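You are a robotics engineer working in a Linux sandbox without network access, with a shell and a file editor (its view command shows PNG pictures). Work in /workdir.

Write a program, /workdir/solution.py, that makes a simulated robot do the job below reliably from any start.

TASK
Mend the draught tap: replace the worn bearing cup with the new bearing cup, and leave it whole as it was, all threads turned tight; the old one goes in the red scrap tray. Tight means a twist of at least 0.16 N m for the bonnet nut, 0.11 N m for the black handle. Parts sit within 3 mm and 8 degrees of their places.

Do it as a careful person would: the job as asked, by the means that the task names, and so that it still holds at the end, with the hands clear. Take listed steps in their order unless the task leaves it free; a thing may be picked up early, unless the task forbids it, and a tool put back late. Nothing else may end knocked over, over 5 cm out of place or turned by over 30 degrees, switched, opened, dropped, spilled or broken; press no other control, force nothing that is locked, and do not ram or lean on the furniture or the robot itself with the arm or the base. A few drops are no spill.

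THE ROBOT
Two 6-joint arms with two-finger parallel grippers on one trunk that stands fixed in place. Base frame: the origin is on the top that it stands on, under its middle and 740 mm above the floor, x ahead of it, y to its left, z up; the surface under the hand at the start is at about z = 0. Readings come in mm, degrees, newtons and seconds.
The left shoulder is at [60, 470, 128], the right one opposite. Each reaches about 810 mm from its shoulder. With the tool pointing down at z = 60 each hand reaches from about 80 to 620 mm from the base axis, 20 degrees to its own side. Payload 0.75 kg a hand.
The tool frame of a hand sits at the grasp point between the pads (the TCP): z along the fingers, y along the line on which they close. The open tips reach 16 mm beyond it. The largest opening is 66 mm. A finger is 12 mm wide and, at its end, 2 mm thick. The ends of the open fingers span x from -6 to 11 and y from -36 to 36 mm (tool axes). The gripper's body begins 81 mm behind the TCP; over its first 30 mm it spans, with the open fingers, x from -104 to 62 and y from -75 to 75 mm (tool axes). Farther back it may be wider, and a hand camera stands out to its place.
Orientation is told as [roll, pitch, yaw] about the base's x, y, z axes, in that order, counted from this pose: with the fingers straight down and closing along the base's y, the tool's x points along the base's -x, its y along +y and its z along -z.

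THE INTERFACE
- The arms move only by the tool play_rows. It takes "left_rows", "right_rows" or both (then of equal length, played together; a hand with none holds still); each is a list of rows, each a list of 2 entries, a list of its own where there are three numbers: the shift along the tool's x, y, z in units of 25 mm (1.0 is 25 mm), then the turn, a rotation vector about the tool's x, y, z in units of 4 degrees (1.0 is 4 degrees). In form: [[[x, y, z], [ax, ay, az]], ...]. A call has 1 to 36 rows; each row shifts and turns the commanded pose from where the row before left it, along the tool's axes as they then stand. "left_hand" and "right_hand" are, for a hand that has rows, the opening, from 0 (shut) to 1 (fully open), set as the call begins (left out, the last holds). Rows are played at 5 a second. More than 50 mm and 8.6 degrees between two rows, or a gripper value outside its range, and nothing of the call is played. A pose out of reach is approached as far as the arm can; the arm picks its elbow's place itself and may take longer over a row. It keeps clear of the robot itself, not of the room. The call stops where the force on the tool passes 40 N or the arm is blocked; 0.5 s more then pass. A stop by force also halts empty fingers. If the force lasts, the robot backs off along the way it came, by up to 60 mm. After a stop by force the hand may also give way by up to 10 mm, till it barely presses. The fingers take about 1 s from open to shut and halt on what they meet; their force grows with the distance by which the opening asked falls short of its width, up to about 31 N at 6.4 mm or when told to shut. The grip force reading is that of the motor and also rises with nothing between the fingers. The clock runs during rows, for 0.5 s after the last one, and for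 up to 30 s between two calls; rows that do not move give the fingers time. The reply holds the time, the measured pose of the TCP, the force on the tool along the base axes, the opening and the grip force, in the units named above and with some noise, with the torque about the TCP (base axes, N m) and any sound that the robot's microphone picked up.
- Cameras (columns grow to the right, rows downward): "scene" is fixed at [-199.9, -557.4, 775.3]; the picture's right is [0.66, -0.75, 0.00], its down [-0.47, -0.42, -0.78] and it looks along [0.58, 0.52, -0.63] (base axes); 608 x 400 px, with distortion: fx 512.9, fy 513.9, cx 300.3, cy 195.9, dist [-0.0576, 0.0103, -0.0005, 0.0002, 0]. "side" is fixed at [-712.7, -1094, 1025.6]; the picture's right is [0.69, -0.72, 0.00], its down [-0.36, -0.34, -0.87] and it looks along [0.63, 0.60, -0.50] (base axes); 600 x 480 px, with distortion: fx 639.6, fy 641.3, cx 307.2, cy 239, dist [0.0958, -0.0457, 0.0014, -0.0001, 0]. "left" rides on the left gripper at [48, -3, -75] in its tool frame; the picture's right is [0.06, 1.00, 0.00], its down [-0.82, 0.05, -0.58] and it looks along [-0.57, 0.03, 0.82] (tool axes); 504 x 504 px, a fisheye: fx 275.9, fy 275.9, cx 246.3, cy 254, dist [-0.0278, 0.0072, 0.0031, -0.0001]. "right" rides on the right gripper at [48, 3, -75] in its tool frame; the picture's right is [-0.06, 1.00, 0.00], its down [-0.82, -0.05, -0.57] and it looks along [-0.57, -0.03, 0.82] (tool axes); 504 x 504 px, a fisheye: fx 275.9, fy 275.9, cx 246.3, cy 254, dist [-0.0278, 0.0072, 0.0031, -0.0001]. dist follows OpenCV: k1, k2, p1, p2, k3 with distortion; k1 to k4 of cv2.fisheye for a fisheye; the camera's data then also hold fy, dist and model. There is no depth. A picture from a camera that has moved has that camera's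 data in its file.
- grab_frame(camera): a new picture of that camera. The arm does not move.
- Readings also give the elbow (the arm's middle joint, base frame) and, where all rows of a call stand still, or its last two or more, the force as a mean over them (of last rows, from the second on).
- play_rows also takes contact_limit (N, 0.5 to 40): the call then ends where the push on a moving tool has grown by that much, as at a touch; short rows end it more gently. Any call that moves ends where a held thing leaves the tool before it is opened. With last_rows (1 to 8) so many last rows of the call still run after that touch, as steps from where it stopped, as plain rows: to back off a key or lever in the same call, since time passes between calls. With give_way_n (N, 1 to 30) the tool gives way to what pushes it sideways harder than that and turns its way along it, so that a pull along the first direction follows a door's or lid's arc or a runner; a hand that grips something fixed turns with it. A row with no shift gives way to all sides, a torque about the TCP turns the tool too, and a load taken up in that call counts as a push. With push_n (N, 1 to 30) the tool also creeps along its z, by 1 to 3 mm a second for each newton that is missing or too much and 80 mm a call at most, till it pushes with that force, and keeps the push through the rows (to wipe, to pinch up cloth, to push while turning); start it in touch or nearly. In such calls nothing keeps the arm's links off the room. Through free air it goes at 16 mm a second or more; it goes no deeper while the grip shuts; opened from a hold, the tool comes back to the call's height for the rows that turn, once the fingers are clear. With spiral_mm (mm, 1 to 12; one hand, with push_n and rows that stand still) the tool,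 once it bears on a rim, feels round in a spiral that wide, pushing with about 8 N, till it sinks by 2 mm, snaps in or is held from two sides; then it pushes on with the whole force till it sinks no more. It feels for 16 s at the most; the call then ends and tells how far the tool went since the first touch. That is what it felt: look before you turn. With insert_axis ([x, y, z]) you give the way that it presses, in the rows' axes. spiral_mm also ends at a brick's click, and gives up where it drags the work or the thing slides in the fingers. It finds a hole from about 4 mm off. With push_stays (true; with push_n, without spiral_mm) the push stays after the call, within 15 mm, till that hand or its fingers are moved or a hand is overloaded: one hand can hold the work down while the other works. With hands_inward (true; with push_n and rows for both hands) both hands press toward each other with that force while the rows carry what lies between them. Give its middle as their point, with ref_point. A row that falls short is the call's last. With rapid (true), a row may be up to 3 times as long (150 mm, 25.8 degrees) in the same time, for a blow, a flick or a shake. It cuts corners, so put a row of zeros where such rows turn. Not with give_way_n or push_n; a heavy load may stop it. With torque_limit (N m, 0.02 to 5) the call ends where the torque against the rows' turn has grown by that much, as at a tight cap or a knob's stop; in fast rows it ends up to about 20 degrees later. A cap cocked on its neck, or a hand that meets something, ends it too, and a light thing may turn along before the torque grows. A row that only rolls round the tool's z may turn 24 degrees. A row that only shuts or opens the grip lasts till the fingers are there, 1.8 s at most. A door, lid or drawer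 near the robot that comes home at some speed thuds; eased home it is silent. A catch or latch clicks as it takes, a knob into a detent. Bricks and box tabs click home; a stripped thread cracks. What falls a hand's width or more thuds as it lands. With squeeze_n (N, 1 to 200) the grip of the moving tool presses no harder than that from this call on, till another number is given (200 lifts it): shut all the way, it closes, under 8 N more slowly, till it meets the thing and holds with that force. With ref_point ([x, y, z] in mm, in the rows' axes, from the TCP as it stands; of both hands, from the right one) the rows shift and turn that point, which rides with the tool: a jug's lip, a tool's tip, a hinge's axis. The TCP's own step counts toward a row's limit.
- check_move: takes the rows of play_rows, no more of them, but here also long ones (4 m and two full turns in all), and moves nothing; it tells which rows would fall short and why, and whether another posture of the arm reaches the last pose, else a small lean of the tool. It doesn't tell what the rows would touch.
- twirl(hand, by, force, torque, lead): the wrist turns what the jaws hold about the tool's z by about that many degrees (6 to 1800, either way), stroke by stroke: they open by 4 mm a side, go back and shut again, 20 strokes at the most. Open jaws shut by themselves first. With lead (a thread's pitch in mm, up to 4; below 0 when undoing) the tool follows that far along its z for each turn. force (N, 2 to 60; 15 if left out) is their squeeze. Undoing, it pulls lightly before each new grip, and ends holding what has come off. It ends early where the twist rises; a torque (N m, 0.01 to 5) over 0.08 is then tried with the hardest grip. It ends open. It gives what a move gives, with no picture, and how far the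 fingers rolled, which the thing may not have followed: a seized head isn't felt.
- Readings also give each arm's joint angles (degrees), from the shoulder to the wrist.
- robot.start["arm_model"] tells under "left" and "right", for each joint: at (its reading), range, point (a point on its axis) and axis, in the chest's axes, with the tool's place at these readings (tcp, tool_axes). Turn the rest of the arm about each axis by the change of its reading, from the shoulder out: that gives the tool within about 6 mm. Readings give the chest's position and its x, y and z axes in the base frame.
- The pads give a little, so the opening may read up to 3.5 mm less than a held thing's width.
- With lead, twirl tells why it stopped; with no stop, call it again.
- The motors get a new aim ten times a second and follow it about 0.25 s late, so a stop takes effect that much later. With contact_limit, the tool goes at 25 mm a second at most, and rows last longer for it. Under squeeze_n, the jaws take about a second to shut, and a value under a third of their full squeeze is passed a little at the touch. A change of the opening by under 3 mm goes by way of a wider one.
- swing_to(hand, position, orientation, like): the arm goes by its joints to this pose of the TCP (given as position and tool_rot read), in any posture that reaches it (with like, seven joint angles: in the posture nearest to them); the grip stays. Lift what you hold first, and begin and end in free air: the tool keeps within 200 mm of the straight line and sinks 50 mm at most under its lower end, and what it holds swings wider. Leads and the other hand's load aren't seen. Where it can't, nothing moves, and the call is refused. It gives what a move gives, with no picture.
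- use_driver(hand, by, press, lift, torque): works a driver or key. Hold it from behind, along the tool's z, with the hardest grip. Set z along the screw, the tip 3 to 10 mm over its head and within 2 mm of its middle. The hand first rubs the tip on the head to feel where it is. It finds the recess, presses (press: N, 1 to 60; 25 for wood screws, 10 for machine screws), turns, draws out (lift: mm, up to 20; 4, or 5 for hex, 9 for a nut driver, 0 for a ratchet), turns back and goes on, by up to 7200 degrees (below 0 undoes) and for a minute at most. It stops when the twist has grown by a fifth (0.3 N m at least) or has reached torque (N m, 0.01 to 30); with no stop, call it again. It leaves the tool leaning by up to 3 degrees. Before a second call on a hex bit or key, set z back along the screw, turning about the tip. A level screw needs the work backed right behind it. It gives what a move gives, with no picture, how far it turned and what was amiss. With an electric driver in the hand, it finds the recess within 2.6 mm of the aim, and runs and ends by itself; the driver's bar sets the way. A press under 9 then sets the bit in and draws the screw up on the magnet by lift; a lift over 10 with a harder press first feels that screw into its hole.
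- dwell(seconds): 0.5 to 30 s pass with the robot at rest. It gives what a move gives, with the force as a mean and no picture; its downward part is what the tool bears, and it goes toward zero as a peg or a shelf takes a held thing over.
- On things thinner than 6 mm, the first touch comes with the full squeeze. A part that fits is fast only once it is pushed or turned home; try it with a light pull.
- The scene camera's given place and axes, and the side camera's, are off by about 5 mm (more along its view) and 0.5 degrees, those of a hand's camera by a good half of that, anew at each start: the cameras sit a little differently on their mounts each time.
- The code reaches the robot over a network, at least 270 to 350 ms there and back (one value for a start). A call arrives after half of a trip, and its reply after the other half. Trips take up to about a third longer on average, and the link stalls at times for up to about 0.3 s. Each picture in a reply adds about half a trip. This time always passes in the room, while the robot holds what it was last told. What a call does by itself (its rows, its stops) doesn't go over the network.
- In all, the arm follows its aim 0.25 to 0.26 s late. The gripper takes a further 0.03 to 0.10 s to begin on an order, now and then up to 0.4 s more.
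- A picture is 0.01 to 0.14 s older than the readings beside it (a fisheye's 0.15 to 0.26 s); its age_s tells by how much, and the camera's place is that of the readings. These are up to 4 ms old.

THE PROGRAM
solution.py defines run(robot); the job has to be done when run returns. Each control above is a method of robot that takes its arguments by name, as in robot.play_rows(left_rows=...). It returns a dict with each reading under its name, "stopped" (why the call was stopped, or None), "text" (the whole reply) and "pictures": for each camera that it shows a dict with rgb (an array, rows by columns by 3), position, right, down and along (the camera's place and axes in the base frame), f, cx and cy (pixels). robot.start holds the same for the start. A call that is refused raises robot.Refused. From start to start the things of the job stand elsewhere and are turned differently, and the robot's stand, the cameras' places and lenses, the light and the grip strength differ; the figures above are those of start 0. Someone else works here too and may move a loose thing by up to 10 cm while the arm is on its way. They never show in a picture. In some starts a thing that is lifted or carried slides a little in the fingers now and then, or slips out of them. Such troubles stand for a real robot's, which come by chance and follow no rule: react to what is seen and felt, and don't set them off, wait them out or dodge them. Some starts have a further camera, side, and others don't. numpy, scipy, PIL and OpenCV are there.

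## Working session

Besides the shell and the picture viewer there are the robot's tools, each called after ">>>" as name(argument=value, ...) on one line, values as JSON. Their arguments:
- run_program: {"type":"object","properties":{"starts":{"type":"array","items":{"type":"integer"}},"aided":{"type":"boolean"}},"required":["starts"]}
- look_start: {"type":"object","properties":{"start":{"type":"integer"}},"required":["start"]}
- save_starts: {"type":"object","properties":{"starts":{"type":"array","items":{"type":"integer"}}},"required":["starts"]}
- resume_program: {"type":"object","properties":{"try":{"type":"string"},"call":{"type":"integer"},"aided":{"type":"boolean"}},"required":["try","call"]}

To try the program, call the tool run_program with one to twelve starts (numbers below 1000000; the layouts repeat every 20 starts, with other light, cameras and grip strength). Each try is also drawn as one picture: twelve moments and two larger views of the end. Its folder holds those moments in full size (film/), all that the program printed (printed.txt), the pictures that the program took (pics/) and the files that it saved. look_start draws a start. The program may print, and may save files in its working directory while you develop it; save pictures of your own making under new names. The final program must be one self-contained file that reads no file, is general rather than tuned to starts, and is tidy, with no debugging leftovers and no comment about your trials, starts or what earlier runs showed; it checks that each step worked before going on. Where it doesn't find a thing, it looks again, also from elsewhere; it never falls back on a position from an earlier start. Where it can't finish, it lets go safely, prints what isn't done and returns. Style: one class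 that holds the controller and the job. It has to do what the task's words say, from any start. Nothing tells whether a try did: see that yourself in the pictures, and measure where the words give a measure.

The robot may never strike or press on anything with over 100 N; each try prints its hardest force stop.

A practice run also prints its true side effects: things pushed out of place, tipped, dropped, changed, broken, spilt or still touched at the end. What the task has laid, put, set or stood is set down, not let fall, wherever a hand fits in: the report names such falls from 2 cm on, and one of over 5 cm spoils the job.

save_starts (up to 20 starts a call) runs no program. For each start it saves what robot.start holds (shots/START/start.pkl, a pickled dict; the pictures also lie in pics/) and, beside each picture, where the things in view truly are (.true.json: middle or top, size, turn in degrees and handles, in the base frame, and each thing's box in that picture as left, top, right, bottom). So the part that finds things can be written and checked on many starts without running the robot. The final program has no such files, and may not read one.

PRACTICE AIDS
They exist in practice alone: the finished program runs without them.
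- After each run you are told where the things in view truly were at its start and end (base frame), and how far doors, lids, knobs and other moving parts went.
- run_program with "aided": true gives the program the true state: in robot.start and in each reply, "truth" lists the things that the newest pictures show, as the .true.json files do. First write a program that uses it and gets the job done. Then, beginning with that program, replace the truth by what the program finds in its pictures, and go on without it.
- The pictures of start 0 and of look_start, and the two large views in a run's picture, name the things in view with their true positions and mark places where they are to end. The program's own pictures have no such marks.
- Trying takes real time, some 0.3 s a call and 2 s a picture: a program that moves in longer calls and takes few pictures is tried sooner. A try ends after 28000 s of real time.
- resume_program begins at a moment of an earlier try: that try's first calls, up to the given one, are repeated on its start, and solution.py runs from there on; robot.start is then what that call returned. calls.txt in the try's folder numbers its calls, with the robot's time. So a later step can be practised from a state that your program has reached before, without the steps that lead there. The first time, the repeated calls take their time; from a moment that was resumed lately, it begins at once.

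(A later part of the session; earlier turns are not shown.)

```bash
cd /workdir; cat src/00_head.py src/10_geom.py src/20_cam.py
```

```text
"""Replace the bearing cup of the draught tap.

All lengths are in mm. Work is planned in the bench frame: its origin is on the table under the
lever, x runs from the spout to the back plate, z is up. Each arm keeps a Kalman estimate of its
own errors (joint offsets, sag, camera mount, place of the bench) from pictures of the tap's plate.
"""
import itertools
from collections import namedtuple
from types import SimpleNamespace

import cv2
import numpy as np
from scipy import ndimage
from scipy.spatial.transform import Rotation

HANDS = ("left", "right")
JOINTS = [0, 1, 3, 4, 5, 6]
UP = np.array([0.0, 0.0, 1.0])
FINGERS_DOWN = np.diag([-1.0, 1.0, -1.0])
FULL_OPENING = 66.0
TIP = 16.4          # from the TCP to the fingertips
WRIST = 199.7       # from the TCP back to the wrist's centre
REACH = 596.0       # from the shoulder to the wrist's centre, with the elbow still bent
ROLL_END = 165.0    # degrees that the wrist may roll either way

# An arm's errors: joint offsets, camera mount, sag per N m, and the base's place on the bench.
OFFSETS, MOUNT, SAG, BASE = slice(0, 6), slice(6, 12), slice(12, 16), slice(16, 22)
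ERROR_SPREAD = np.r_[np.radians([1, 1, 1, 2.5, 2.5, 4]), np.radians([0.45] * 3), 2.5, 2.5, 4,
                     np.radians([0.2, 0.2, 0.4, 0.4]), np.radians([0.3, 0.3, 4]), 30, 30, 5]
PLAY_SPREAD = np.r_[np.radians([0.08] * 3), 0.35, 0.35, 0.35]

# The tap and its stand.
PLATE = (-54.8, 75.8, -55.3, 55.3, 5.7)
SCREWS = np.array([[-43.8, -44, 5.7], [-43.8, 44, 5.7], [63.2, 44, 5.7], [63.2, -44, 5.7]])
HALF_TURN = np.array([[-1, 0, 0, 20.2], [0, -1, 0, 0], [0, 0, 1, 0], [0, 0, 0, 1]])
TRAY = (-60, 60, -45, 45, 28)
LEVER_TOP = 150.0
PITCH = 1.5
TILT = 40.0         # degrees that the hand leans to one side, then the other, to turn a part over

# Tints are bounds on red / green, blue / green and green, with the table's colour as 1.
WHITE = ((1.09, 1.75), (0.95, 1.6), (0.8, 9))
RED = ((2.4, 99), (0.85, 9), (0, 9))
PINK = ((1.7, 99), (0.98, 9), (0, 9))

# A part's heights count from its foot. face: the radius on its top at which its tint shows.
# seat: the foot's height in the whole tap. grip, width: the TCP's height and the opening where the fingers hold it.
# rims: radius, height, bearing from the camera and half width of the arcs that show as edges; width 0 is both flanks.
# thread: degrees that it surely turns freely, N m to tighten it by, and the height at which its bore begins.
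Thread = namedtuple("Thread", "run twist mouth")
Part = namedtuple("Part", "name radius height face seat grip width rims tint shiny thread", defaults=[False, None])
CUP_RIMS = ((9, 16.2, 180, 85), (5.3, 17, 0, 70), (8.9, 0.3, 0, 80))
NEW_CUP = Part("new bearing cup", 9, 17, 6.6, 95, 26.5, 17, CUP_RIMS, WHITE, True)
WORN_CUP = Part("worn bearing cup", 9, 17, 6.6, 95, 26.5, 17, CUP_RIMS, ((1.5, 2.7), (0.35, 0.95), (0.1, 9)))
WASHER = Part("friction washer", 11, 7, 7.8, 112, 17, 21, ((10.8, 6.3, 180, 85), (5.85, 7, 0, 70), (10.7, 0, 0, 80)), RED)
NUT = Part("bonnet nut", 17, 30, 10.9, 93, 24, 33, ((14.6, 29.7, 0, 180), (6.5, 29.8, 0, 180)),
           ((1.1, 1.7), (1.05, 2), (0.08, 9)), True, Thread(960, 0.23, 26))
COLLAR = Part("brass collar", 10, 12, 7.2, 124, 18.5, 19.3, ((9.6, 10.9, 180, 85), (5.25, 11, 0, 70), (10.1, 0.8, 0, 80)),
              ((1.1, 2.7), (0, 0.85), (0.1, 9)), True)
HANDLE = Part("black handle", 13, 75, 6.1, 137, 50, 21.5,
              ((10.8, 75, 180, 75), (12.4, 62.3, 0, 60), (12.1, 56.9, 0, 60), (9.8, 15.4, 0, 70))
              + tuple((8.1 + 0.07 * z, z, 90, 0) for z in range(22, 44, 4)),
              ((1.1, 2), (1.0, 2), (0, 1)), False, Thread(1260, 0.16, 0))
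LEVER = Part("lever", 4.75, LEVER_TOP, 0, 0, 0, 9.5,
             ((3.7, 150, 0, 180),) + tuple((4.75, z, 90, 0) for z in range(138, 148)), None)
UPTURNED_NUT = NUT._replace(rims=((16.6, 30.6, 0, 180), (13.8, 30.6, 0, 180), (6.5, 3, 180, 90)))

# Places to look round from, in the base frame: x, y toward the arm's own side, z and yaw.
LOOKOUTS = ((250, 230, 290, -10), (270, 170, 290, -60), (270, 150, 290, -120),
            (330, 330, 290, -25), (200, 90, 280, -15), (400, 200, 280, -100), (300, 330, 290, -165))

# The chart of the table.
CELL = 5.0
CHART = np.stack(np.meshgrid(np.arange(-400, 450, CELL), np.arange(-600, 600, CELL), [0.0], indexing="ij"), -1)[:, :, 0]


class Mishap(Exception):
    """A step went wrong and may be tried again."""


class Unfinished(Exception):
    """The job cannot go on."""


# ---------------------------------------------------------------- geometry

def rotation(vector):
    return cv2.Rodrigues(np.asarray(vector, float))[0]


def rotvec(matrix):
    return Rotation.from_matrix(matrix).as_rotvec()


def frame(axes=np.eye(3), origin=(0, 0, 0)):
    pose = np.eye(4)
    pose[:3, :3], pose[:3, 3] = axes, origin
    return pose


def nudged(pose, change):
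    """The pose turned about its origin by change[:3] and shifted by change[3:], in outer axes."""
    return frame(rotation(change[:3]) @ pose[:3, :3], pose[:3, 3] + change[3:])


def shifted(pose, shift):
    return frame(pose[:3, :3], pose[:3, 3] + shift)


def difference(pose, other):
    """The change that nudges other onto pose."""
    return np.r_[rotvec(pose[:3, :3] @ other[:3, :3].T), pose[:3, 3] - other[:3, 3]]


def apply(pose, points):
    return np.asarray(points, float) @ pose[:3, :3].T + pose[:3, 3]


def unit(vectors):
    return vectors / (np.linalg.norm(vectors, axis=-1, keepdims=True) + 1e-12)


def level_distance(points, other):
    return np.linalg.norm((np.asarray(points, float) - other)[..., :2], axis=-1)


def shortfall(value, wanted):
    return np.maximum(0, wanted - value)


def square_up(matrix):
    u, _, v = np.linalg.svd(np.asarray(matrix, float))
    return u @ v


def upright(point, yaw):
    """A tool pose with the fingers straight down."""
    return frame(rotation(UP * np.radians(yaw)) @ FINGERS_DOWN, point)


def tilted(part, middle, yaw, tilt):
    """A tool pose that holds a part's middle between the fingertips, tilted about the line on which they close."""
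    axes = rotation(UP * np.radians(yaw)) @ rotation([0, np.radians(tilt), 0]) @ FINGERS_DOWN
    return frame(axes, middle) @ frame(origin=[-3, 0, min(part.radius - 3.5, part.height / 2 + 1, 10) - TIP])


def held_pose(middle, up, height):
    """A part's pose in the tool's frame, from a point at some height over its foot and the way that is up for it."""
    up = unit(up * [1, 0, 1])
    return frame(np.transpose([np.cross([0, 1, 0], up), [0, 1, 0], up]), middle * [1, 0, 1] - up * height)


def bearing_of(vector):
    return np.degrees(np.arctan2(vector[1], vector[0]))


def jacobian(function, x, steps):
    base = function(x)
    return np.stack([(function(x + step) - base) / step.sum() for step in np.diag(steps)], -1)


def robust_fit(residuals, x, steps, mean, information, scale, rounds=5):
    """Gauss-Newton with Cauchy weights and a Gaussian prior; gives the estimate and its covariance."""
    for _ in range(rounds):
        r, slope = residuals(x), jacobian(residuals, x, steps)
        weighted = slope.T / (1 + (r / scale) ** 2)
        covariance = np.linalg.inv(weighted @ slope + information)
        x = x - covariance @ (weighted @ r + information @ (x - mean))
    return x, covariance


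def rectangle(x0, x1, y0, y1, z, spacing):
    """Points on a level rectangle's sides, clear of its corners, with their outward normals."""
    points, normals = [], []
    corners = np.array([[x0, y0, z], [x1, y0, z], [x1, y1, z], [x0, y1, z], [x0, y0, z]], float)
    for a, b in zip(corners, corners[1:]):
        length, along = np.linalg.norm(b - a), unit(b - a)
        for s in np.linspace(4, length - 4, int(length / spacing)):
            points.append(a + s * along)
            normals.append(np.cross(along, UP))
    return np.array(points), np.array(normals)


# ---------------------------------------------------------------- arm model

def make_arm(start, hand):
    model, chest = start["arm_model"][hand], np.array(start["chest position"], float)
    side = 1 if hand == "left" else -1
    camera_axes = [[0.0599 * side, -0.8167, -0.574], [0.9982, 0.0491 * side, 0.0344 * side], [0, -0.575, 0.8181]]
    return SimpleNamespace(
        name=hand, side=side,
        zero=np.radians(np.array(model["at"])[JOINTS]),
        limits=np.radians(np.array(model["range"])[JOINTS]),
        points=np.array(model["point"])[JOINTS] + chest,
        axes=unit(np.array(model["axis"])[JOINTS]),
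        home=frame(square_up(np.transpose(model["tool_axes"])), np.array(model["tcp"]) + chest),
        camera=frame(square_up(camera_axes), [47.7, -3.0 * side, -75.4]),
        bench=np.eye(4), errors=np.zeros(len(ERROR_SPREAD)), covariance=np.diag(ERROR_SPREAD ** 2),
        joints=np.radians(np.array(start[hand + "_joint angles"])[JOINTS]),
        droop=np.zeros(6), drag=np.zeros(6), part=None, hold=None, oriented=False, studied=False, parked=False)


def forward(arm, joints):
    """The tool pose at these joint angles, and a point and the axis of each joint."""
    pose, points, axes = np.eye(4), [], []
    for point, axis, angle in zip(arm.points, arm.axes, joints - arm.zero):
        points.append(apply(pose, point))
        axes.append(pose[:3, :3] @ axis)
        turn = rotation(axis * angle)
        pose = pose @ frame(turn, point - turn @ point)
    return pose @ arm.home, np.array(points), np.array(axes)


def inverse(arm, pose, guess):
    """The joint angles near guess that reach the pose, or None."""
    joints = np.array(guess, float)
    for _ in range(40):
        reached, points, axes = forward(arm, joints)
        miss = difference(pose, reached)
        if np.abs(miss[:3]).max() < 1e-6 and np.abs(miss[3:]).max() < 1e-3:
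            return joints
        slope = np.vstack([axes.T, np.cross(axes, reached[:3, 3] - points).T])
        step = np.linalg.lstsq(slope, miss, rcond=None)[0]
        joints += step / max(1, np.abs(step).max() / 0.3)
    return None


def joint_errors(arm, joints, errors):
    """How far the true joint angles lie from the read ones: fixed offsets plus sag under weight."""
    pose, points, axes = forward(arm, joints)
    centres = np.array([points[1] + points[2], points[2] + points[4], points[4] + pose[:3, 3]]) / 2
    weights = np.outer([-0.008, -0.007, -0.010], UP)
    loads = [np.cross(centres[k:] - points[j], weights[k:]).sum(0) @ axes[j]
             for j, k in ((1, 0), (2, 1), (3, 2), (4, 2))]
    return errors[OFFSETS] + np.r_[0, errors[SAG] * loads, 0]


def base_pose(arm, errors):
    return frame(rotation(errors[BASE][:3]), errors[BASE][3:]) @ arm.bench


def true_tool(arm, joints, errors):
    return base_pose(arm, errors) @ forward(arm, joints + joint_errors(arm, joints, errors))[0]


def true_camera(arm, joints, errors):
    return true_tool(arm, joints, errors) @ nudged(arm.camera, errors[MOUNT])


def joints_for(arm, pose, guess):
    """The joint readings at which the tool truly has this bench pose, or None."""
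    joints = inverse(arm, np.linalg.inv(base_pose(arm, arm.errors)) @ pose, guess)
    return None if joints is None else joints - joint_errors(arm, joints, arm.errors)


def learn(arm, slope, prior, change, posterior):
    """Fold a fit of some quantities that depend on the errors into the arm's estimate."""
    gain = arm.covariance @ slope.T @ np.linalg.inv(prior)
    arm.errors = arm.errors + gain @ change
    covariance = arm.covariance - gain @ (prior - posterior) @ gain.T
    arm.covariance = (covariance + covariance.T) / 2


# ---------------------------------------------------------------- reach and paths

def shoulder(arm):
    return apply(base_pose(arm, arm.errors), arm.points[1])


def lean_of(pose):
    return np.degrees(np.arccos(min(1, abs(pose[2, 2]))))


def within_reach(arm, pose, pivot=None):
    """The pose, leaned outward about a point (or the TCP) no more than the arm needs to reach it."""
    pivot, root = pose[:3, 3] if pivot is None else pivot, shoulder(arm)
    axis = unit(np.cross(pivot - root, UP))
    for lean in np.radians(np.arange(0, 50, 0.5)):
        turn = rotation(axis * lean)
        leaned = frame(turn, pivot - turn @ pivot) @ pose
        if np.linalg.norm(apply(leaned, [0, 0, -WRIST]) - root) <= REACH:
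            break
    return leaned


def posture(arm, pose):
    """The joint readings, elbow up and within their ranges, at which the tool has this bench pose, or None."""
    local = np.linalg.inv(base_pose(arm, arm.errors)) @ pose
    x, y, _ = apply(local, [0, 0, -WRIST]) - arm.points[1]
    guess = np.r_[-arm.side * np.arctan2(y, x), np.radians([10, 70, 0, 100, 0])]
    unrolled, _, axes = forward(arm, guess)
    guess[5] = np.arctan2(np.cross(unrolled[:3, 1], local[:3, 1]) @ axes[5], unrolled[:3, 1] @ local[:3, 1])
    joints = joints_for(arm, pose, guess)
    if joints is None:
        return None
    joints = (joints + np.pi) % (2 * np.pi) - np.pi
    inside = (joints > arm.limits[:, 0] + 0.06) & (joints < arm.limits[:, 1] - 0.06)
    return joints if inside.all() else None


def rows_needed(start, end, pace):
    change = difference(end, start)
    return max(np.linalg.norm(change[3:]) / pace, np.degrees(np.linalg.norm(change[:3])) / 8)


def line(start, end, pace):
    """Poses from just after start to end, pace mm and 8 degrees apart at most."""
    count = int(np.ceil(max(1, rows_needed(start, end, pace))))
    return [nudged(start, difference(end, start) * (k + 1) / count) for k in range(count)]


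def joint_line(arm, start, end, pace):
    """Joint angles from just after start to end, between which the tool goes pace mm and 8 degrees at most."""
    poses = [forward(arm, joints)[0] for joints in np.linspace(start, end, 7)]
    count = int(np.ceil(max(1, 6.3 * max(rows_needed(a, b, pace) for a, b in zip(poses, poses[1:])))))
    return list(np.linspace(start, end, count + 1)[1:])


def shrinking_spiral(arm, aim, rows=14):
    """Aims that shake the joints' friction out, so that the tool comes to rest close to the aim."""
    outward = unit((aim[:3, 3] - arm.points[1]) * [1, 1, 0])
    across = 5 * np.cross(UP, outward) + 8 * UP
    return [shifted(aim, (6 * outward * np.cos(k * np.pi / 2) + across * np.sin(k * np.pi / 2)) * (1 - k / rows))
            for k in range(rows + 1)]


def gripper_points(opening):
    """Points on the gripper's rail, its rear bracket, its camera and its fingers, in the tool's frame."""
    points = [[x, y, -81] for x in (-27, 0, 27) for y in np.linspace(-75, 75, 9)]
    points += [[x, y, -88] for x in np.linspace(-104, -44, 4) for y in (-25, 0, 25)]
    points += [[x, y, -63] for x in (45, 66) for y in (-14, 14)]
    for up, side, outer in itertools.product(np.linspace(0, 1, 9), (-1, 1), (0, 1)):
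        y = side * (opening / 2 + outer * (3 + 39 * up ** 1.5))
        points += [[x, y, TIP - 97 * up] for x in np.linspace(-6 - 14 * up, 11 + 20 * up, 2 + 2 * outer)]
    return np.array(points, float)


# ---------------------------------------------------------------- pictures

def make_view(picture):
    """A picture with its lens and pose; colours are divided by that of the green table."""
    rgb = picture["rgb"].astype(np.float32) + 2
    pixels = rgb[::4, ::4].reshape(-1, 3)
    pixels = pixels[(pixels[:, 1] > 35) & (pixels[:, 1] < 254)]
    greenness = pixels[:, 1] / (pixels[:, 0] + pixels[:, 2])
    table = np.median(pixels[greenness > np.percentile(greenness, 75)], 0)
    colour = rgb / table
    axes = square_up(np.transpose([picture["right"], picture["down"], picture["along"]]))
    return SimpleNamespace(
        colour=colour, white=257 / table, pose=frame(axes, picture["position"]),
        focal=np.array([picture["f"], picture.get("fy", picture["f"])]),
        centre=np.array([picture["cx"], picture["cy"]]),
        dist=np.array(picture.get("dist", np.zeros(5)), float), fisheye=picture.get("model") == "fisheye")


def altered(record, **changes):
    return SimpleNamespace(**{**vars(record), **changes})


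def hues(view):
    """The view with most of its brightness taken out, so that chrome stands out by its outline alone."""
    colour = ndimage.gaussian_filter(view.colour, (0.5, 0.5, 0))
    green = colour[..., 1:2]
    return altered(view, colour=np.dstack([2 * colour[..., ::2] / (green + 0.05), 0.3 * np.log(green + 0.1)]))


def is_table(colour):
    red, green, blue = np.moveaxis(colour, -1, 0)
    return (np.abs(red / green - 1) < 0.14) & (np.abs(blue / green - 1) < 0.1) & (green > 0.3)


def lens_scale(view, angle):
    return 1 + sum(k * angle ** (2 * n + 2) for n, k in enumerate(view.dist[:4]))


def project(view, points, pose=None):
    pose = view.pose if pose is None else pose
    local = (np.asarray(points, float) - pose[:3, 3]) @ pose[:3, :3]
    if view.fisheye:
        radius = np.linalg.norm(local[..., :2], axis=-1, keepdims=True) + 1e-9
        angle = np.minimum(np.arctan2(radius, local[..., 2:]), 1.6)
        flat = local[..., :2] / radius * angle * lens_scale(view, angle)
    else:
        flat = np.clip(local[..., :2] / np.maximum(local[..., 2:], 1), -1.5, 1.5)
        square = (flat ** 2).sum(-1, keepdims=True)
        flat = flat * (1 + view.dist[0] * square + view.dist[1] * square ** 2)
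    return flat * view.focal + view.centre


def rays(view, pixels):
    seen = (np.asarray(pixels, float) - view.centre) / view.focal
    size = np.linalg.norm(seen, axis=-1, keepdims=True) + 1e-9
    true = size
    for _ in range(6):
        true = size / (lens_scale(view, true) if view.fisheye
                       else 1 + view.dist[0] * true ** 2 + view.dist[1] * true ** 4)
    angle = true if view.fisheye else np.arctan(true)
    return np.concatenate([seen / size * np.sin(angle), np.cos(angle)], -1) @ view.pose[:3, :3].T


def on_level(view, pixels, height):
    direction = rays(view, pixels)
    return view.pose[:3, 3] + direction * (height - view.pose[2, 3]) / np.minimum(direction[..., 2:], -1e-3)


def in_picture(view, pixels, margin=6):
    height, width = view.colour.shape[:2]
    inside = (pixels > margin).all(-1) & (pixels < [width - 1 - margin, height - 1 - margin]).all(-1)
    return inside & (np.linalg.norm(pixels - view.centre, axis=-1) < (285 - margin if view.fisheye else 1e4))


def sample(image, pixels):
    if image.ndim == 3:
        return np.stack([sample(image[..., k], pixels) for k in range(image.shape[2])], -1)
    return ndimage.map_coordinates(image, [pixels[..., 1], pixels[..., 0]], order=1, mode="nearest")


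def outline_normals(view, points, tangents, inner, pose=None):
    """Pixels of outline points and the picture's normals there, pointing away from the inner points."""
    pixels = project(view, points, pose)
    along = unit(project(view, points + 0.1 * tangents, pose) - pixels)
    normals = np.stack([along[:, 1], -along[:, 0]], 1)
    return pixels, normals * np.sign(((pixels - project(view, inner, pose)) * normals).sum(1, keepdims=True))


def find_edges(image, pixels, normals, reach):
    """Along each normal, the place within reach where the image rises most steeply, and that slope."""
    step, pad = 0.25, 6
    offsets = np.arange(-reach - pad * step, reach + pad * step + 1e-6, step)
    profiles = sample(image, pixels[:, None] + normals[:, None] * offsets[:, None])
    slopes = ndimage.gaussian_filter1d(profiles, 0.6 / step, axis=1, order=1, mode="nearest") / step
    if slopes.ndim == 3:
        slopes = np.linalg.norm(slopes, axis=-1)
    best, index = slopes[:, pad:-pad].argmax(1) + pad, np.arange(len(pixels))
    before, peak, after = (slopes[index, best + k] for k in (-1, 0, 1))
    found = offsets[best] + step * np.clip(0.5 * (before - after) / (before - 2 * peak + after - 1e-9), -1, 1)
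    return pixels + normals * found[:, None], peak * ((peak >= before) & (peak >= after))


def bright_spot(image, pixel, radius):
    """The middle of the bright spot near a pixel, and how far it stands out."""
    grid = np.mgrid[-1:1:25j, -1:1:25j].reshape(2, -1).T
    grid = grid[np.linalg.norm(grid, axis=1) <= 1]
    rim = np.linalg.norm(grid, axis=1) > 0.8
    for _ in range(5):
        values = sample(image, pixel + radius * grid)
        ground = np.median(values[rim])
        contrast = np.percentile(values, 95) - ground
        weights = np.clip((values - ground) / (contrast + 1e-6) - 0.15, 0, 0.4) + 1e-9
        pixel = pixel + radius * weights @ grid / weights.sum()
    return pixel, contrast if np.percentile(values[rim], 85) - ground < 0.5 * contrast else 0


# ---------------------------------------------------------------- the fingers and the stand as landmarks

def finger_outline(opening):
    """Points on the outline of both fingers as the hand's camera sees it, with tangents and inner points."""
    points, tangents = [], []
    for side in (-1, 1):
        face = side * opening / 2
        for start, direction, steps in (
                ([-0.93, face, TIP], [-0.167, 0, -1], np.linspace(3, 50, 12)),
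                ([-0.93, face, TIP], [1, 0, 0], np.linspace(2, 7.8, 6)),
                ([8.81, face + side * 1.69, TIP], [0.263, side * 0.207, -1], np.linspace(3, 35, 12))):
            points += [np.add(start, np.multiply(direction, s)) for s in steps]
            tangents += [direction] * len(steps)
    points = np.array(points)
    inner = np.c_[np.full(len(points), 5.0), np.sign(points[:, 1]) * opening / 2, np.minimum(points[:, 2], 8)]
    return points, np.array(tangents, float), inner


def fit_mount(arm, views):
    """Learn where the camera sits on the hand from the outline of the open fingers in some pictures."""
    lens = views[0]
    shade = np.log(np.max([view.colour[..., 1] for view in views], 0) + 0.25)
    points, tangents, inner = finger_outline(FULL_OPENING)
    pixels, normals = outline_normals(lens, points, tangents, inner, arm.camera)
    shifts = np.mgrid[-7:7.1:0.7, -6:6.1:0.75, -11:11.1:1.0].reshape(3, -1).T
    trials, smooth = project(lens, points - shifts[:, None], arm.camera), ndimage.gaussian_filter(shade, 1)
    contrast = np.clip(sample(smooth, trials + 2.5 * normals) - sample(smooth, trials - 2.5 * normals), -1, 0.7)
    mount, prior = np.r_[0, 0, 0, shifts[contrast.sum(1).argmax()]], arm.covariance[MOUNT, MOUNT]
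    for reach in (4, 2, 1.5):
        pixels, normals = outline_normals(lens, points, tangents, inner, nudged(arm.camera, mount))
        found, slopes = find_edges(np.exp(shade / 2), pixels, normals, reach)
        good = slopes > 0.05

        def misses(change):
            return ((project(lens, points, nudged(arm.camera, change)) - found) * normals).sum(1)[good] / 0.4
        mount, posterior = robust_fit(misses, mount, PLAY_SPREAD / 10, arm.errors[MOUNT], np.linalg.inv(prior), reach)
    if (np.abs(misses(mount)) < 1.5).sum() < 0.7 * len(points):
        return False
    learn(arm, np.eye(len(arm.errors))[MOUNT], prior, mount - arm.errors[MOUNT], posterior)
    return True


def stand_marks(view, pose, reach):
    """Screws and edges of the stand near their expected pixels: points, pixels, normals and weights."""
    green, marks = view.colour[..., 1], []
    for screw in SCREWS:
        pixel = project(view, screw, pose)
        if in_picture(view, pixel, 10):
            found, contrast = bright_spot(green, pixel, 6.5 * view.focal[0] / np.linalg.norm(screw - pose[:3, 3]))
            if contrast > 0.25 and np.linalg.norm(found - pixel) < reach + 1:
                marks += [(screw, found, normal, 1 / 0.3) for normal in np.eye(2)]
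    points, outward = rectangle(*PLATE, 8)
    points[((pose[:3, 3] - points) * outward).sum(1) > 0, 2] = 0
    pixels, normals = outline_normals(view, points, np.cross(outward, UP), points - outward, pose)
    found, slopes = find_edges(green, pixels, normals, reach)
    inside = sample(view.colour, found - 3.5 * normals)
    good = (in_picture(view, pixels) & (slopes > 0.05) & is_table(sample(view.colour, found + 3 * normals))
            & ~is_table(inside) & (inside[:, 1] > 0.17))
    marks += [(p, f, n, 1 / 0.6) for p, f, n in zip(points[good], found[good], normals[good])]
    return [np.array(column) for column in zip(*marks)] if marks else None


def fit_stand(view, prior, start=np.zeros(6), reaches=(6, 3, 2)):
    """The change of the view's pose that lays the stand over its picture, or None where too little shows."""
    change = start
    for reach in reaches:
        marks = stand_marks(view, nudged(view.pose, change), reach)
        if marks is None:
            return None
        points, found, normals, weights = marks

        def misses(trial):
            return ((project(view, points, nudged(view.pose, trial)) - found) * normals).sum(1) * weights
        change, posterior = robust_fit(misses, change, PLAY_SPREAD / 10, 0, np.linalg.inv(prior), reach / 2)
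    agree = np.abs(misses(change)) < 1.5
    if agree.sum() < 16 or agree.mean() < 0.6:
        return None
    return SimpleNamespace(change=change, posterior=posterior, support=int(agree.sum()))


def locate(arm, view, start=None):
    """Set the view's pose on the bench from the arm's model and, where the stand shows, learn from it."""
    view.pose = true_camera(arm, view.joints, arm.errors)
    slope = jacobian(lambda errors: difference(true_camera(arm, view.joints, errors), view.pose),
                     arm.errors, ERROR_SPREAD / 100)
    prior = slope @ arm.covariance @ slope.T + np.diag(PLAY_SPREAD ** 2)
    fit = view.fit = fit_stand(view, prior, np.zeros(6) if start is None else difference(start, view.pose))
    if fit is not None:
        learn(arm, slope, prior, fit.change, fit.posterior)
        view.pose = nudged(view.pose, fit.change)
    view.tool = view.pose @ np.linalg.inv(nudged(arm.camera, arm.errors[MOUNT]))
    return fit


def find_plates(view):
    """Search a picture, posed in the base frame, for the stand's plate, which looks the same after a half turn.
    Gives the base's and the camera's bench poses for each way in which it may stand."""
    grey = view.colour.min(2)
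    spots = ndimage.gaussian_filter(grey, 1.2) - ndimage.gaussian_filter(grey, 3.5)
    rows, columns = np.nonzero((spots == ndimage.maximum_filter(spots, 7)) & (spots > 0.05))
    pixels = np.c_[columns, rows].astype(float)
    angles = np.linspace(0, 2 * np.pi, 12, endpoint=False)
    places = on_level(view, pixels, PLATE[4])
    around = sample(view.colour, project(view, places[:, None] + 7.5 * np.c_[np.cos(angles), np.sin(angles), 0 * angles]))
    plain = (~is_table(around) & (np.abs(around[..., 0] / around[..., 2] - 1) < 0.25)).mean(1) > 0.7
    keep = plain & (np.linalg.norm(places[:, :2] - [300, 0], axis=1) < 450) & (around[..., 1].std(1) < 0.15)
    order = np.argsort(-spots[rows, columns][keep])[:30]
    pixels, places = pixels[keep][order], places[keep][order]
    guesses = {}
    for (i, j), (a, b) in itertools.product(itertools.permutations(range(len(places)), 2), ((0, 1), (1, 2))):
        seen, true = places[j] - places[i], SCREWS[b] - SCREWS[a]
        if abs(np.linalg.norm(seen) / np.linalg.norm(true) - 1) > 0.13:
            continue
        turn = rotation(UP * (np.arctan2(true[1], true[0]) - np.arctan2(seen[1], seen[0])))
        bench = frame(turn, (SCREWS[a] + SCREWS[b] - turn @ (places[i] + places[j])) / 2)
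        distances = np.linalg.norm(apply(bench, places)[:, None] - SCREWS, axis=2)
        pairs = tuple((k, distances[:, k].argmin()) for k in range(4) if distances[:, k].min() < 14)
        if len(pairs) >= 3:
            guesses[pairs] = bench
    prior = np.diag(np.r_[np.radians([3, 3, 6]), 25, 25, 6] ** 2)
    for pairs, bench in guesses.items():
        screws, spots_used = map(list, zip(*pairs))
        trial = altered(view, pose=bench @ view.pose)
        change, _ = robust_fit(
            lambda c: (project(trial, SCREWS[screws], nudged(trial.pose, c)) - pixels[spots_used]).ravel(),
            np.zeros(6), PLAY_SPREAD / 10, 0, np.linalg.inv(prior), 10)
        fit = fit_stand(trial, prior, change, (4, 2))
        if fit is not None and fit.support >= 28:
            yield bench, nudged(trial.pose, fit.change)


def find_tap(arm, views):
    """Learn the bench's place from some pictures. Tells whether they agree on it, and on which way round the tap stands:
    the right way, nothing bright shows where the dark handle and back plate should be."""
    solid = np.array([[6 * np.cos(a), 6 * np.sin(a), z] for a in range(6) for z in range(165, 211, 9)]
                     + [[62, y, z] for y in range(-20, 21, 8) for z in range(55, 86, 6)], float)

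    def agreement(trial, first, camera):
        fitted = [first] if locate(trial, first, camera) else []
        fitted += [view for view in views if view is not first and locate(trial, view)]
        gaps, turned_gaps = (sum(share(view, is_table(view.colour) | (view.colour[..., 1] > 0.9), points) for view in fitted)
                             for points in (solid, apply(HALF_TURN, solid)))
        return sum(view.fit.support for view in fitted) - 30 * gaps, turned_gaps - gaps
    ways = [(turn @ bench, view, turn @ camera) for view in views
            for bench, camera in find_plates(altered(view, pose=true_camera(arm, view.joints, arm.errors)))
            for turn in (np.eye(4), HALF_TURN)]
    scores = [agreement(altered(arm, bench=bench), view, camera) for bench, view, camera in ways]
    support, lead = max(scores, default=(0, 0))
    if support < 20 * len(views) or lead < 0.3:
        return False
    arm.bench, view, camera = ways[scores.index((support, lead))]
    agreement(arm, view, camera)
    return True
```

```bash
cd /workdir; cat src/25_parts.py
```

```text
# ---------------------------------------------------------------- the parts and the tray

def circle(radius, height, angles):
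    return np.stack([radius * np.cos(angles), radius * np.sin(angles), height + 0 * angles], -1)


def has_tint(colour, tint):
    red, green, blue = np.moveaxis(colour, -1, 0)
    return np.all([(low < value) & (value < high)
                   for value, (low, high) in zip((red / green, blue / green, green), tint)], 0)


def tinted(view, part):
    """The pixels that have the part's colour, or its glare."""
    glare = (view.colour > 0.88 * view.white).sum(2) >= 2
    return has_tint(view.colour, part.tint) | (glare & part.shiny)


def unhidden(view, points):
    """Which points the fingers do not hide."""
    eye, local = (apply(np.linalg.inv(view.tool), p) for p in (view.pose[:3, 3], points))
    clear = True
    for face in (11, -4):
        way = (face - eye[0]) / np.minimum(local[..., 0] - eye[0], -1e-6)
        hit = eye + way[..., None] * (local - eye)
        clear &= (way > 1) | (np.abs(hit[..., 1]) < view.opening / 2 - 1) | (hit[..., 2] > TIP + 1)
    return clear


def share(view, mask, points):
    """The share of the points, along their last axis, that are seen to fall on the mask."""
    pixels = project(view, points)
    return (sample(mask.astype(np.float32), pixels) * in_picture(view, pixels, 2) * unhidden(view, points)).mean(-1)


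def rim_points(part, pose, eye):
    """Points on the rims that show from the eye, and their tangents, in the part's own frame."""
    x, y, _ = apply(np.linalg.inv(pose), eye)
    points = []
    for radius, height, bearing, half in part.rims:
        flank = np.degrees(np.arccos(min(1, radius / np.hypot(x, y))))
        if bearing == 0 and half < 180:
            half = max(1, min(half, flank - 5))
        angles = bearing + np.linspace(-half, half, int(half * radius / 30)) if half else np.array([-flank, flank])
        points += list(circle(radius, height, np.arctan2(y, x) + np.radians(angles)))
    return np.array(points), np.cross(UP, points)


def fit_part(view, part, pose, spread, trials, shown=None):
    """Lay the part's rims over the picture's edges: first the best of some trial changes of its pose, then
    a fit within the spread. Gives the new pose and the share of the rims that lie on an edge."""
    points, tangents = rim_points(part, pose, view.pose[:3, 3])
    if shown is not None:
        visible = shown(apply(pose, points))
        points, tangents = points[visible], tangents[visible]

    def outline(change):
        placed = nudged(pose, change)
        return outline_normals(view, apply(placed, points), tangents @ placed[:3, :3].T, apply(placed, points * UP))
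    _, normals = outline(np.zeros(6))
    arms = points @ pose[:3, :3].T
    tried = project(view, pose[:3, 3] + arms + np.cross(trials[:, None, :3], arms) + trials[:, None, 3:])
    steps = np.linalg.norm(sample(view.colour, tried + 1.3 * normals) - sample(view.colour, tried - 1.3 * normals), axis=-1)
    change = trials[(np.sqrt(np.minimum(steps, 0.6)).mean(1) - 0.003 * ((trials / spread) ** 2).sum(1)).argmax()]
    for reach in (2.5, 1.5):
        pixels, normals = outline(change)
        found, slopes = find_edges(view.colour, pixels, normals, reach)
        good = (slopes > 0.03) & in_picture(view, pixels)

        def misses(trial):
            return ((project(view, apply(nudged(pose, trial), points)) - found) * normals).sum(1)[good] / 0.7
        change, _ = robust_fit(misses, change, PLAY_SPREAD / 10, 0, np.diag(spread ** -2.0), 1)
    return nudged(pose, change), (np.abs(misses(change)) < 1.3).sum() / len(points)


def fit_upright(view, part, foot, reach, rise=0.3):
    """Where an upright part's foot is, within reach and rise of a guess, and the fit's support."""
    steps = np.linspace(-reach, reach, 2 * int(reach / 0.6) + 1)
    shifts = np.array(list(itertools.product(steps, steps, np.arange(-int(rise), rise))))
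    spread = np.r_[0.002, 0.002, 0.002, reach, reach, rise]
    pose, support = fit_part(view, part, frame(origin=foot), spread, np.pad(shifts, ((0, 0), (3, 0))))
    return pose[:3, 3], support


def fit_held(view, part, expected):
    """A held part's pose in the tool's frame, near the expected one, and the fit's support."""
    own = altered(view, pose=np.linalg.inv(view.tool) @ view.pose)
    tilt, ahead, along = np.mgrid[-0.18:0.18:7j, -5:5:21j, -6:6:13j].reshape(3, -1)
    trials = np.c_[0 * tilt, tilt, 0 * tilt, ahead + tilt * expected[2, 3], 0 * tilt, along]
    spread = np.r_[0.01, 0.03, 0.003, 2 + 0.02 * expected[2, 3], 0.4, 1.5]
    return fit_part(own, part, expected, spread, trials, lambda points: np.abs(points[:, 1]) < 0.82 * part.radius)


def find_held(view, part, expected):
    """A held part's pose in the tool's frame, even if it has slid along the fingers; else the expected one."""
    best = (0.45, expected)
    for slide in range(-70, 80, 10):
        if slide == 0 or TIP - 2 < expected[2, 3] + slide < TIP + part.height:
            hold, support = fit_held(view, part, shifted(expected, UP * slide))
            best = max(best, (support - 0.08 * (slide != 0), hold), key=lambda fit: fit[0])
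    return best[1]


def face_ring(part):
    return circle(part.face, part.height, np.linspace(0, 2 * np.pi, 14, False))


def spot_part(view, part, near, reach, ground=None):
    """Places within reach of a point where the part seems to stand on the table: (score up to 1, foot), best first."""
    mask = tinted(view, part)
    ground = (is_table(view.colour) if ground is None else ground) & ~mask
    rows, columns = np.nonzero(ndimage.binary_closing(mask, iterations=2 + int(2 * part.face)))
    tops = on_level(view, np.c_[columns, rows], part.height)
    seen = (level_distance(tops, near) < reach) & (level_distance(tops, view.pose[:3, 3]) < 2 * view.pose[2, 3])
    feet = np.pad(np.unique(np.round(tops[seen, :2] / 2), axis=0) * 2, ((0, 0), (0, 1)))
    feet = feet[share(view, mask, feet[:, None] + face_ring(part)) > 0.45]
    sight = feet - view.pose[:3, 3]
    angles = np.arctan2(sight[:, 1:2], sight[:, :1]) + np.linspace(-1.6, 1.6, 9)
    radius = part.radius + 1.5 + np.linalg.norm(sight, axis=1, keepdims=True) / 130
    scores = (share(view, mask, feet[:, None] + face_ring(part)) ** 2
              * (0.15 + 0.85 * share(view, ground, feet[:, None] + circle(radius, part.height, angles)))
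              * (0.15 + 0.85 * share(view, ground, feet[:, None] + circle(radius, 0, angles + np.pi))))
    spots = []
    while len(spots) < 4 and scores.max(initial=0) > 0.15:
        apart = level_distance(feet, feet[scores.argmax()])
        spots.append((scores.max(), feet[(apart < 8) & (scores > 0.93 * scores.max())].mean(0)))
        scores = scores * (apart > 2 * part.radius)
    return spots


def confirm_part(view, part, guesses):
    """The foot of the part where a close picture shows it standing on the table near one of some guesses, or None."""
    mask, best = tinted(view, part), (0.42, None)
    for guess in guesses:
        foot, support = fit_upright(view, part, guess * [1, 1, 0], 6)
        if support > best[0] and (support > 0.68 or share(view, mask, foot + face_ring(part)) > 0.4):
            best = (support, foot)
    return best[1]


def lump(part):
    """A stand-in with which spot_part finds a part that lies on its side."""
    return part._replace(radius=np.hypot(part.radius, part.height / 2), height=1.6 * part.radius,
                         face=min(part.radius, part.height / 2) / 2)


def grain(view):
    """How clearly each pixel lies on an edge, and which way that faces: a complex number of twice the angle."""
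    down, right = (ndimage.gaussian_filter(np.sqrt(view.colour), (0.7, 0.7, 0), order) for order in np.eye(3, dtype=int)[:2])
    squares = (right + 1j * down) ** 2
    return ndimage.gaussian_filter(squares.sum(2), 0.7) / (ndimage.gaussian_filter(np.abs(squares).sum(2), 0.7) + 0.001)


def lying(part):
    """The part with the rims that show when it lies on its side."""
    if part is HANDLE:
        rims = [(radius, height, 0, 60) for radius, height, _, half in part.rims if half] + [(9.8, 0, 0, 60)]
        return part._replace(rims=rims + [(9.8 if z < 15 else 8.1 + 0.07 * z, z, 90, 0) for z in range(3, 68, 4)])
    ends = [(16.8, 0), (16.8, 25.5), (15, 30)] if part is NUT else [(part.radius - 0.3, z) for z in (0, part.height)]
    flanks = [(part.radius, z, 90, 0) for z in np.linspace(0.15, 0.8, 8) * part.height]
    return part._replace(rims=[(radius, z, 0, 65) for radius, z in ends] + flanks)


def how_it_lies(views, part, near):
    """The middle of a part on the table and the way from its foot to its top, from some close pictures, or None."""
    ways = [(part, np.eye(3))] + [(UPTURNED_NUT, np.eye(3))] * (part is NUT)
    ways += [(lying(part), rotation(UP * yaw) @ rotation([0, np.pi / 2, 0]))
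             for yaw in np.radians(np.arange(0, 360 if part.thread else 180, 6))]
    grains, fits = [grain(view) for view in views], []
    for shape, axes in ways:
        stands = axes[2, 2] > 0.5
        reach = 10 if stands else 7 + part.height // 4
        shifts = np.mgrid[-reach:reach + 1, -10:11].reshape(2, -1).T @ [np.cross(axes[:, 1], UP), axes[:, 1]]
        middle = near * [1, 1, 0] + UP * (part.height if stands else part.width + 1) / 2
        pose, scores = frame(axes, middle - axes[:, 2] * part.height / 2), 0
        for view, field in zip(views, grains):
            points, tangents = rim_points(shape, pose, view.pose[:3, 3])
            facing = outline_normals(view, apply(pose, points), tangents @ axes.T, apply(pose, points * UP))[1] @ [1, 1j]
            pixels = np.clip(project(view, apply(pose, points) + shifts[:, None]).round().astype(int), 0, len(field) - 1)
            scores = scores + (field[pixels[..., 1], pixels[..., 0]] / facing ** 2).real.mean(1) / len(views)
        fits.append((scores.max(), middle + shifts[scores.argmax()], -UP if shape is UPTURNED_NUT else axes[:, 2]))
    score, middle, axis = max(fits, key=lambda fit: fit[0])
    ring = middle * [1, 1, 0] + face_ring(part if abs(axis[2]) > 0.5 else lump(part))
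    shown = np.mean([share(view, tinted(view, part), ring) for view in views])
    return (middle, axis) if score > 0.3 and shown > 0.4 else None


def on_chart(field, points):
    """The values of a field over the chart under some points."""
    return sample(field, (np.atleast_2d(points)[..., 1::-1] - CHART[0, 0, 1::-1]) / CELL).reshape(np.shape(points)[:-1])


def distance_to(cells):
    """A field over the chart: how far it is to the nearest of some cells."""
    return CELL * ndimage.distance_transform_edt(~cells) if cells.any() else np.full(cells.shape, 500.0)


def find_tray(view):
    """The middle of the red tray where a picture shows enough of its outline, or None."""
    red = ndimage.binary_closing(has_tint(view.colour, RED) | has_tint(view.colour, PINK), iterations=2)
    depth = distance_to(share(view, red, CHART[:, :, None] + np.outer([2, 14, 26], UP)) <= 0.9)
    if depth.max() < 15:
        return None
    rim, outward = rectangle(*TRAY, 12)
    middle, grid = CHART[depth == depth.max()][0], np.mgrid[-6:7, -6:7, 0:1].reshape(3, -1).T
    for step in (6, 1.5):
        middles, best = middle + step * grid, -np.inf
        for yaw in np.radians(np.arange(0, 180, 9)):
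            points, normals = middles[:, None] + rim @ rotation(UP * yaw).T, outward @ rotation(UP * yaw).T
            inner, outer = points - 4 * normals, points + 5 * normals
            outer[((view.pose[:3, 3] - points) * normals).sum(-1) > 0, 2] = 0
            scores = (share(view, red, inner) + share(view, ~red, outer)) / 2 - share(view, ~red, inner) - share(view, red, outer)
            if scores.max() > best:
                best, middle = scores.max(), middles[scores > scores.max() - 0.01].mean(0)
    return middle if best > 0.4 else None


def shows_in_tray(view, part, tray):
    """Whether a picture shows the part standing or lying on the tray's floor."""
    floor = has_tint(view.colour, PINK)
    return any(score > 0.35 for shape in (part, lump(part)) for score, _ in spot_part(view, shape, tray, 70, floor))
```

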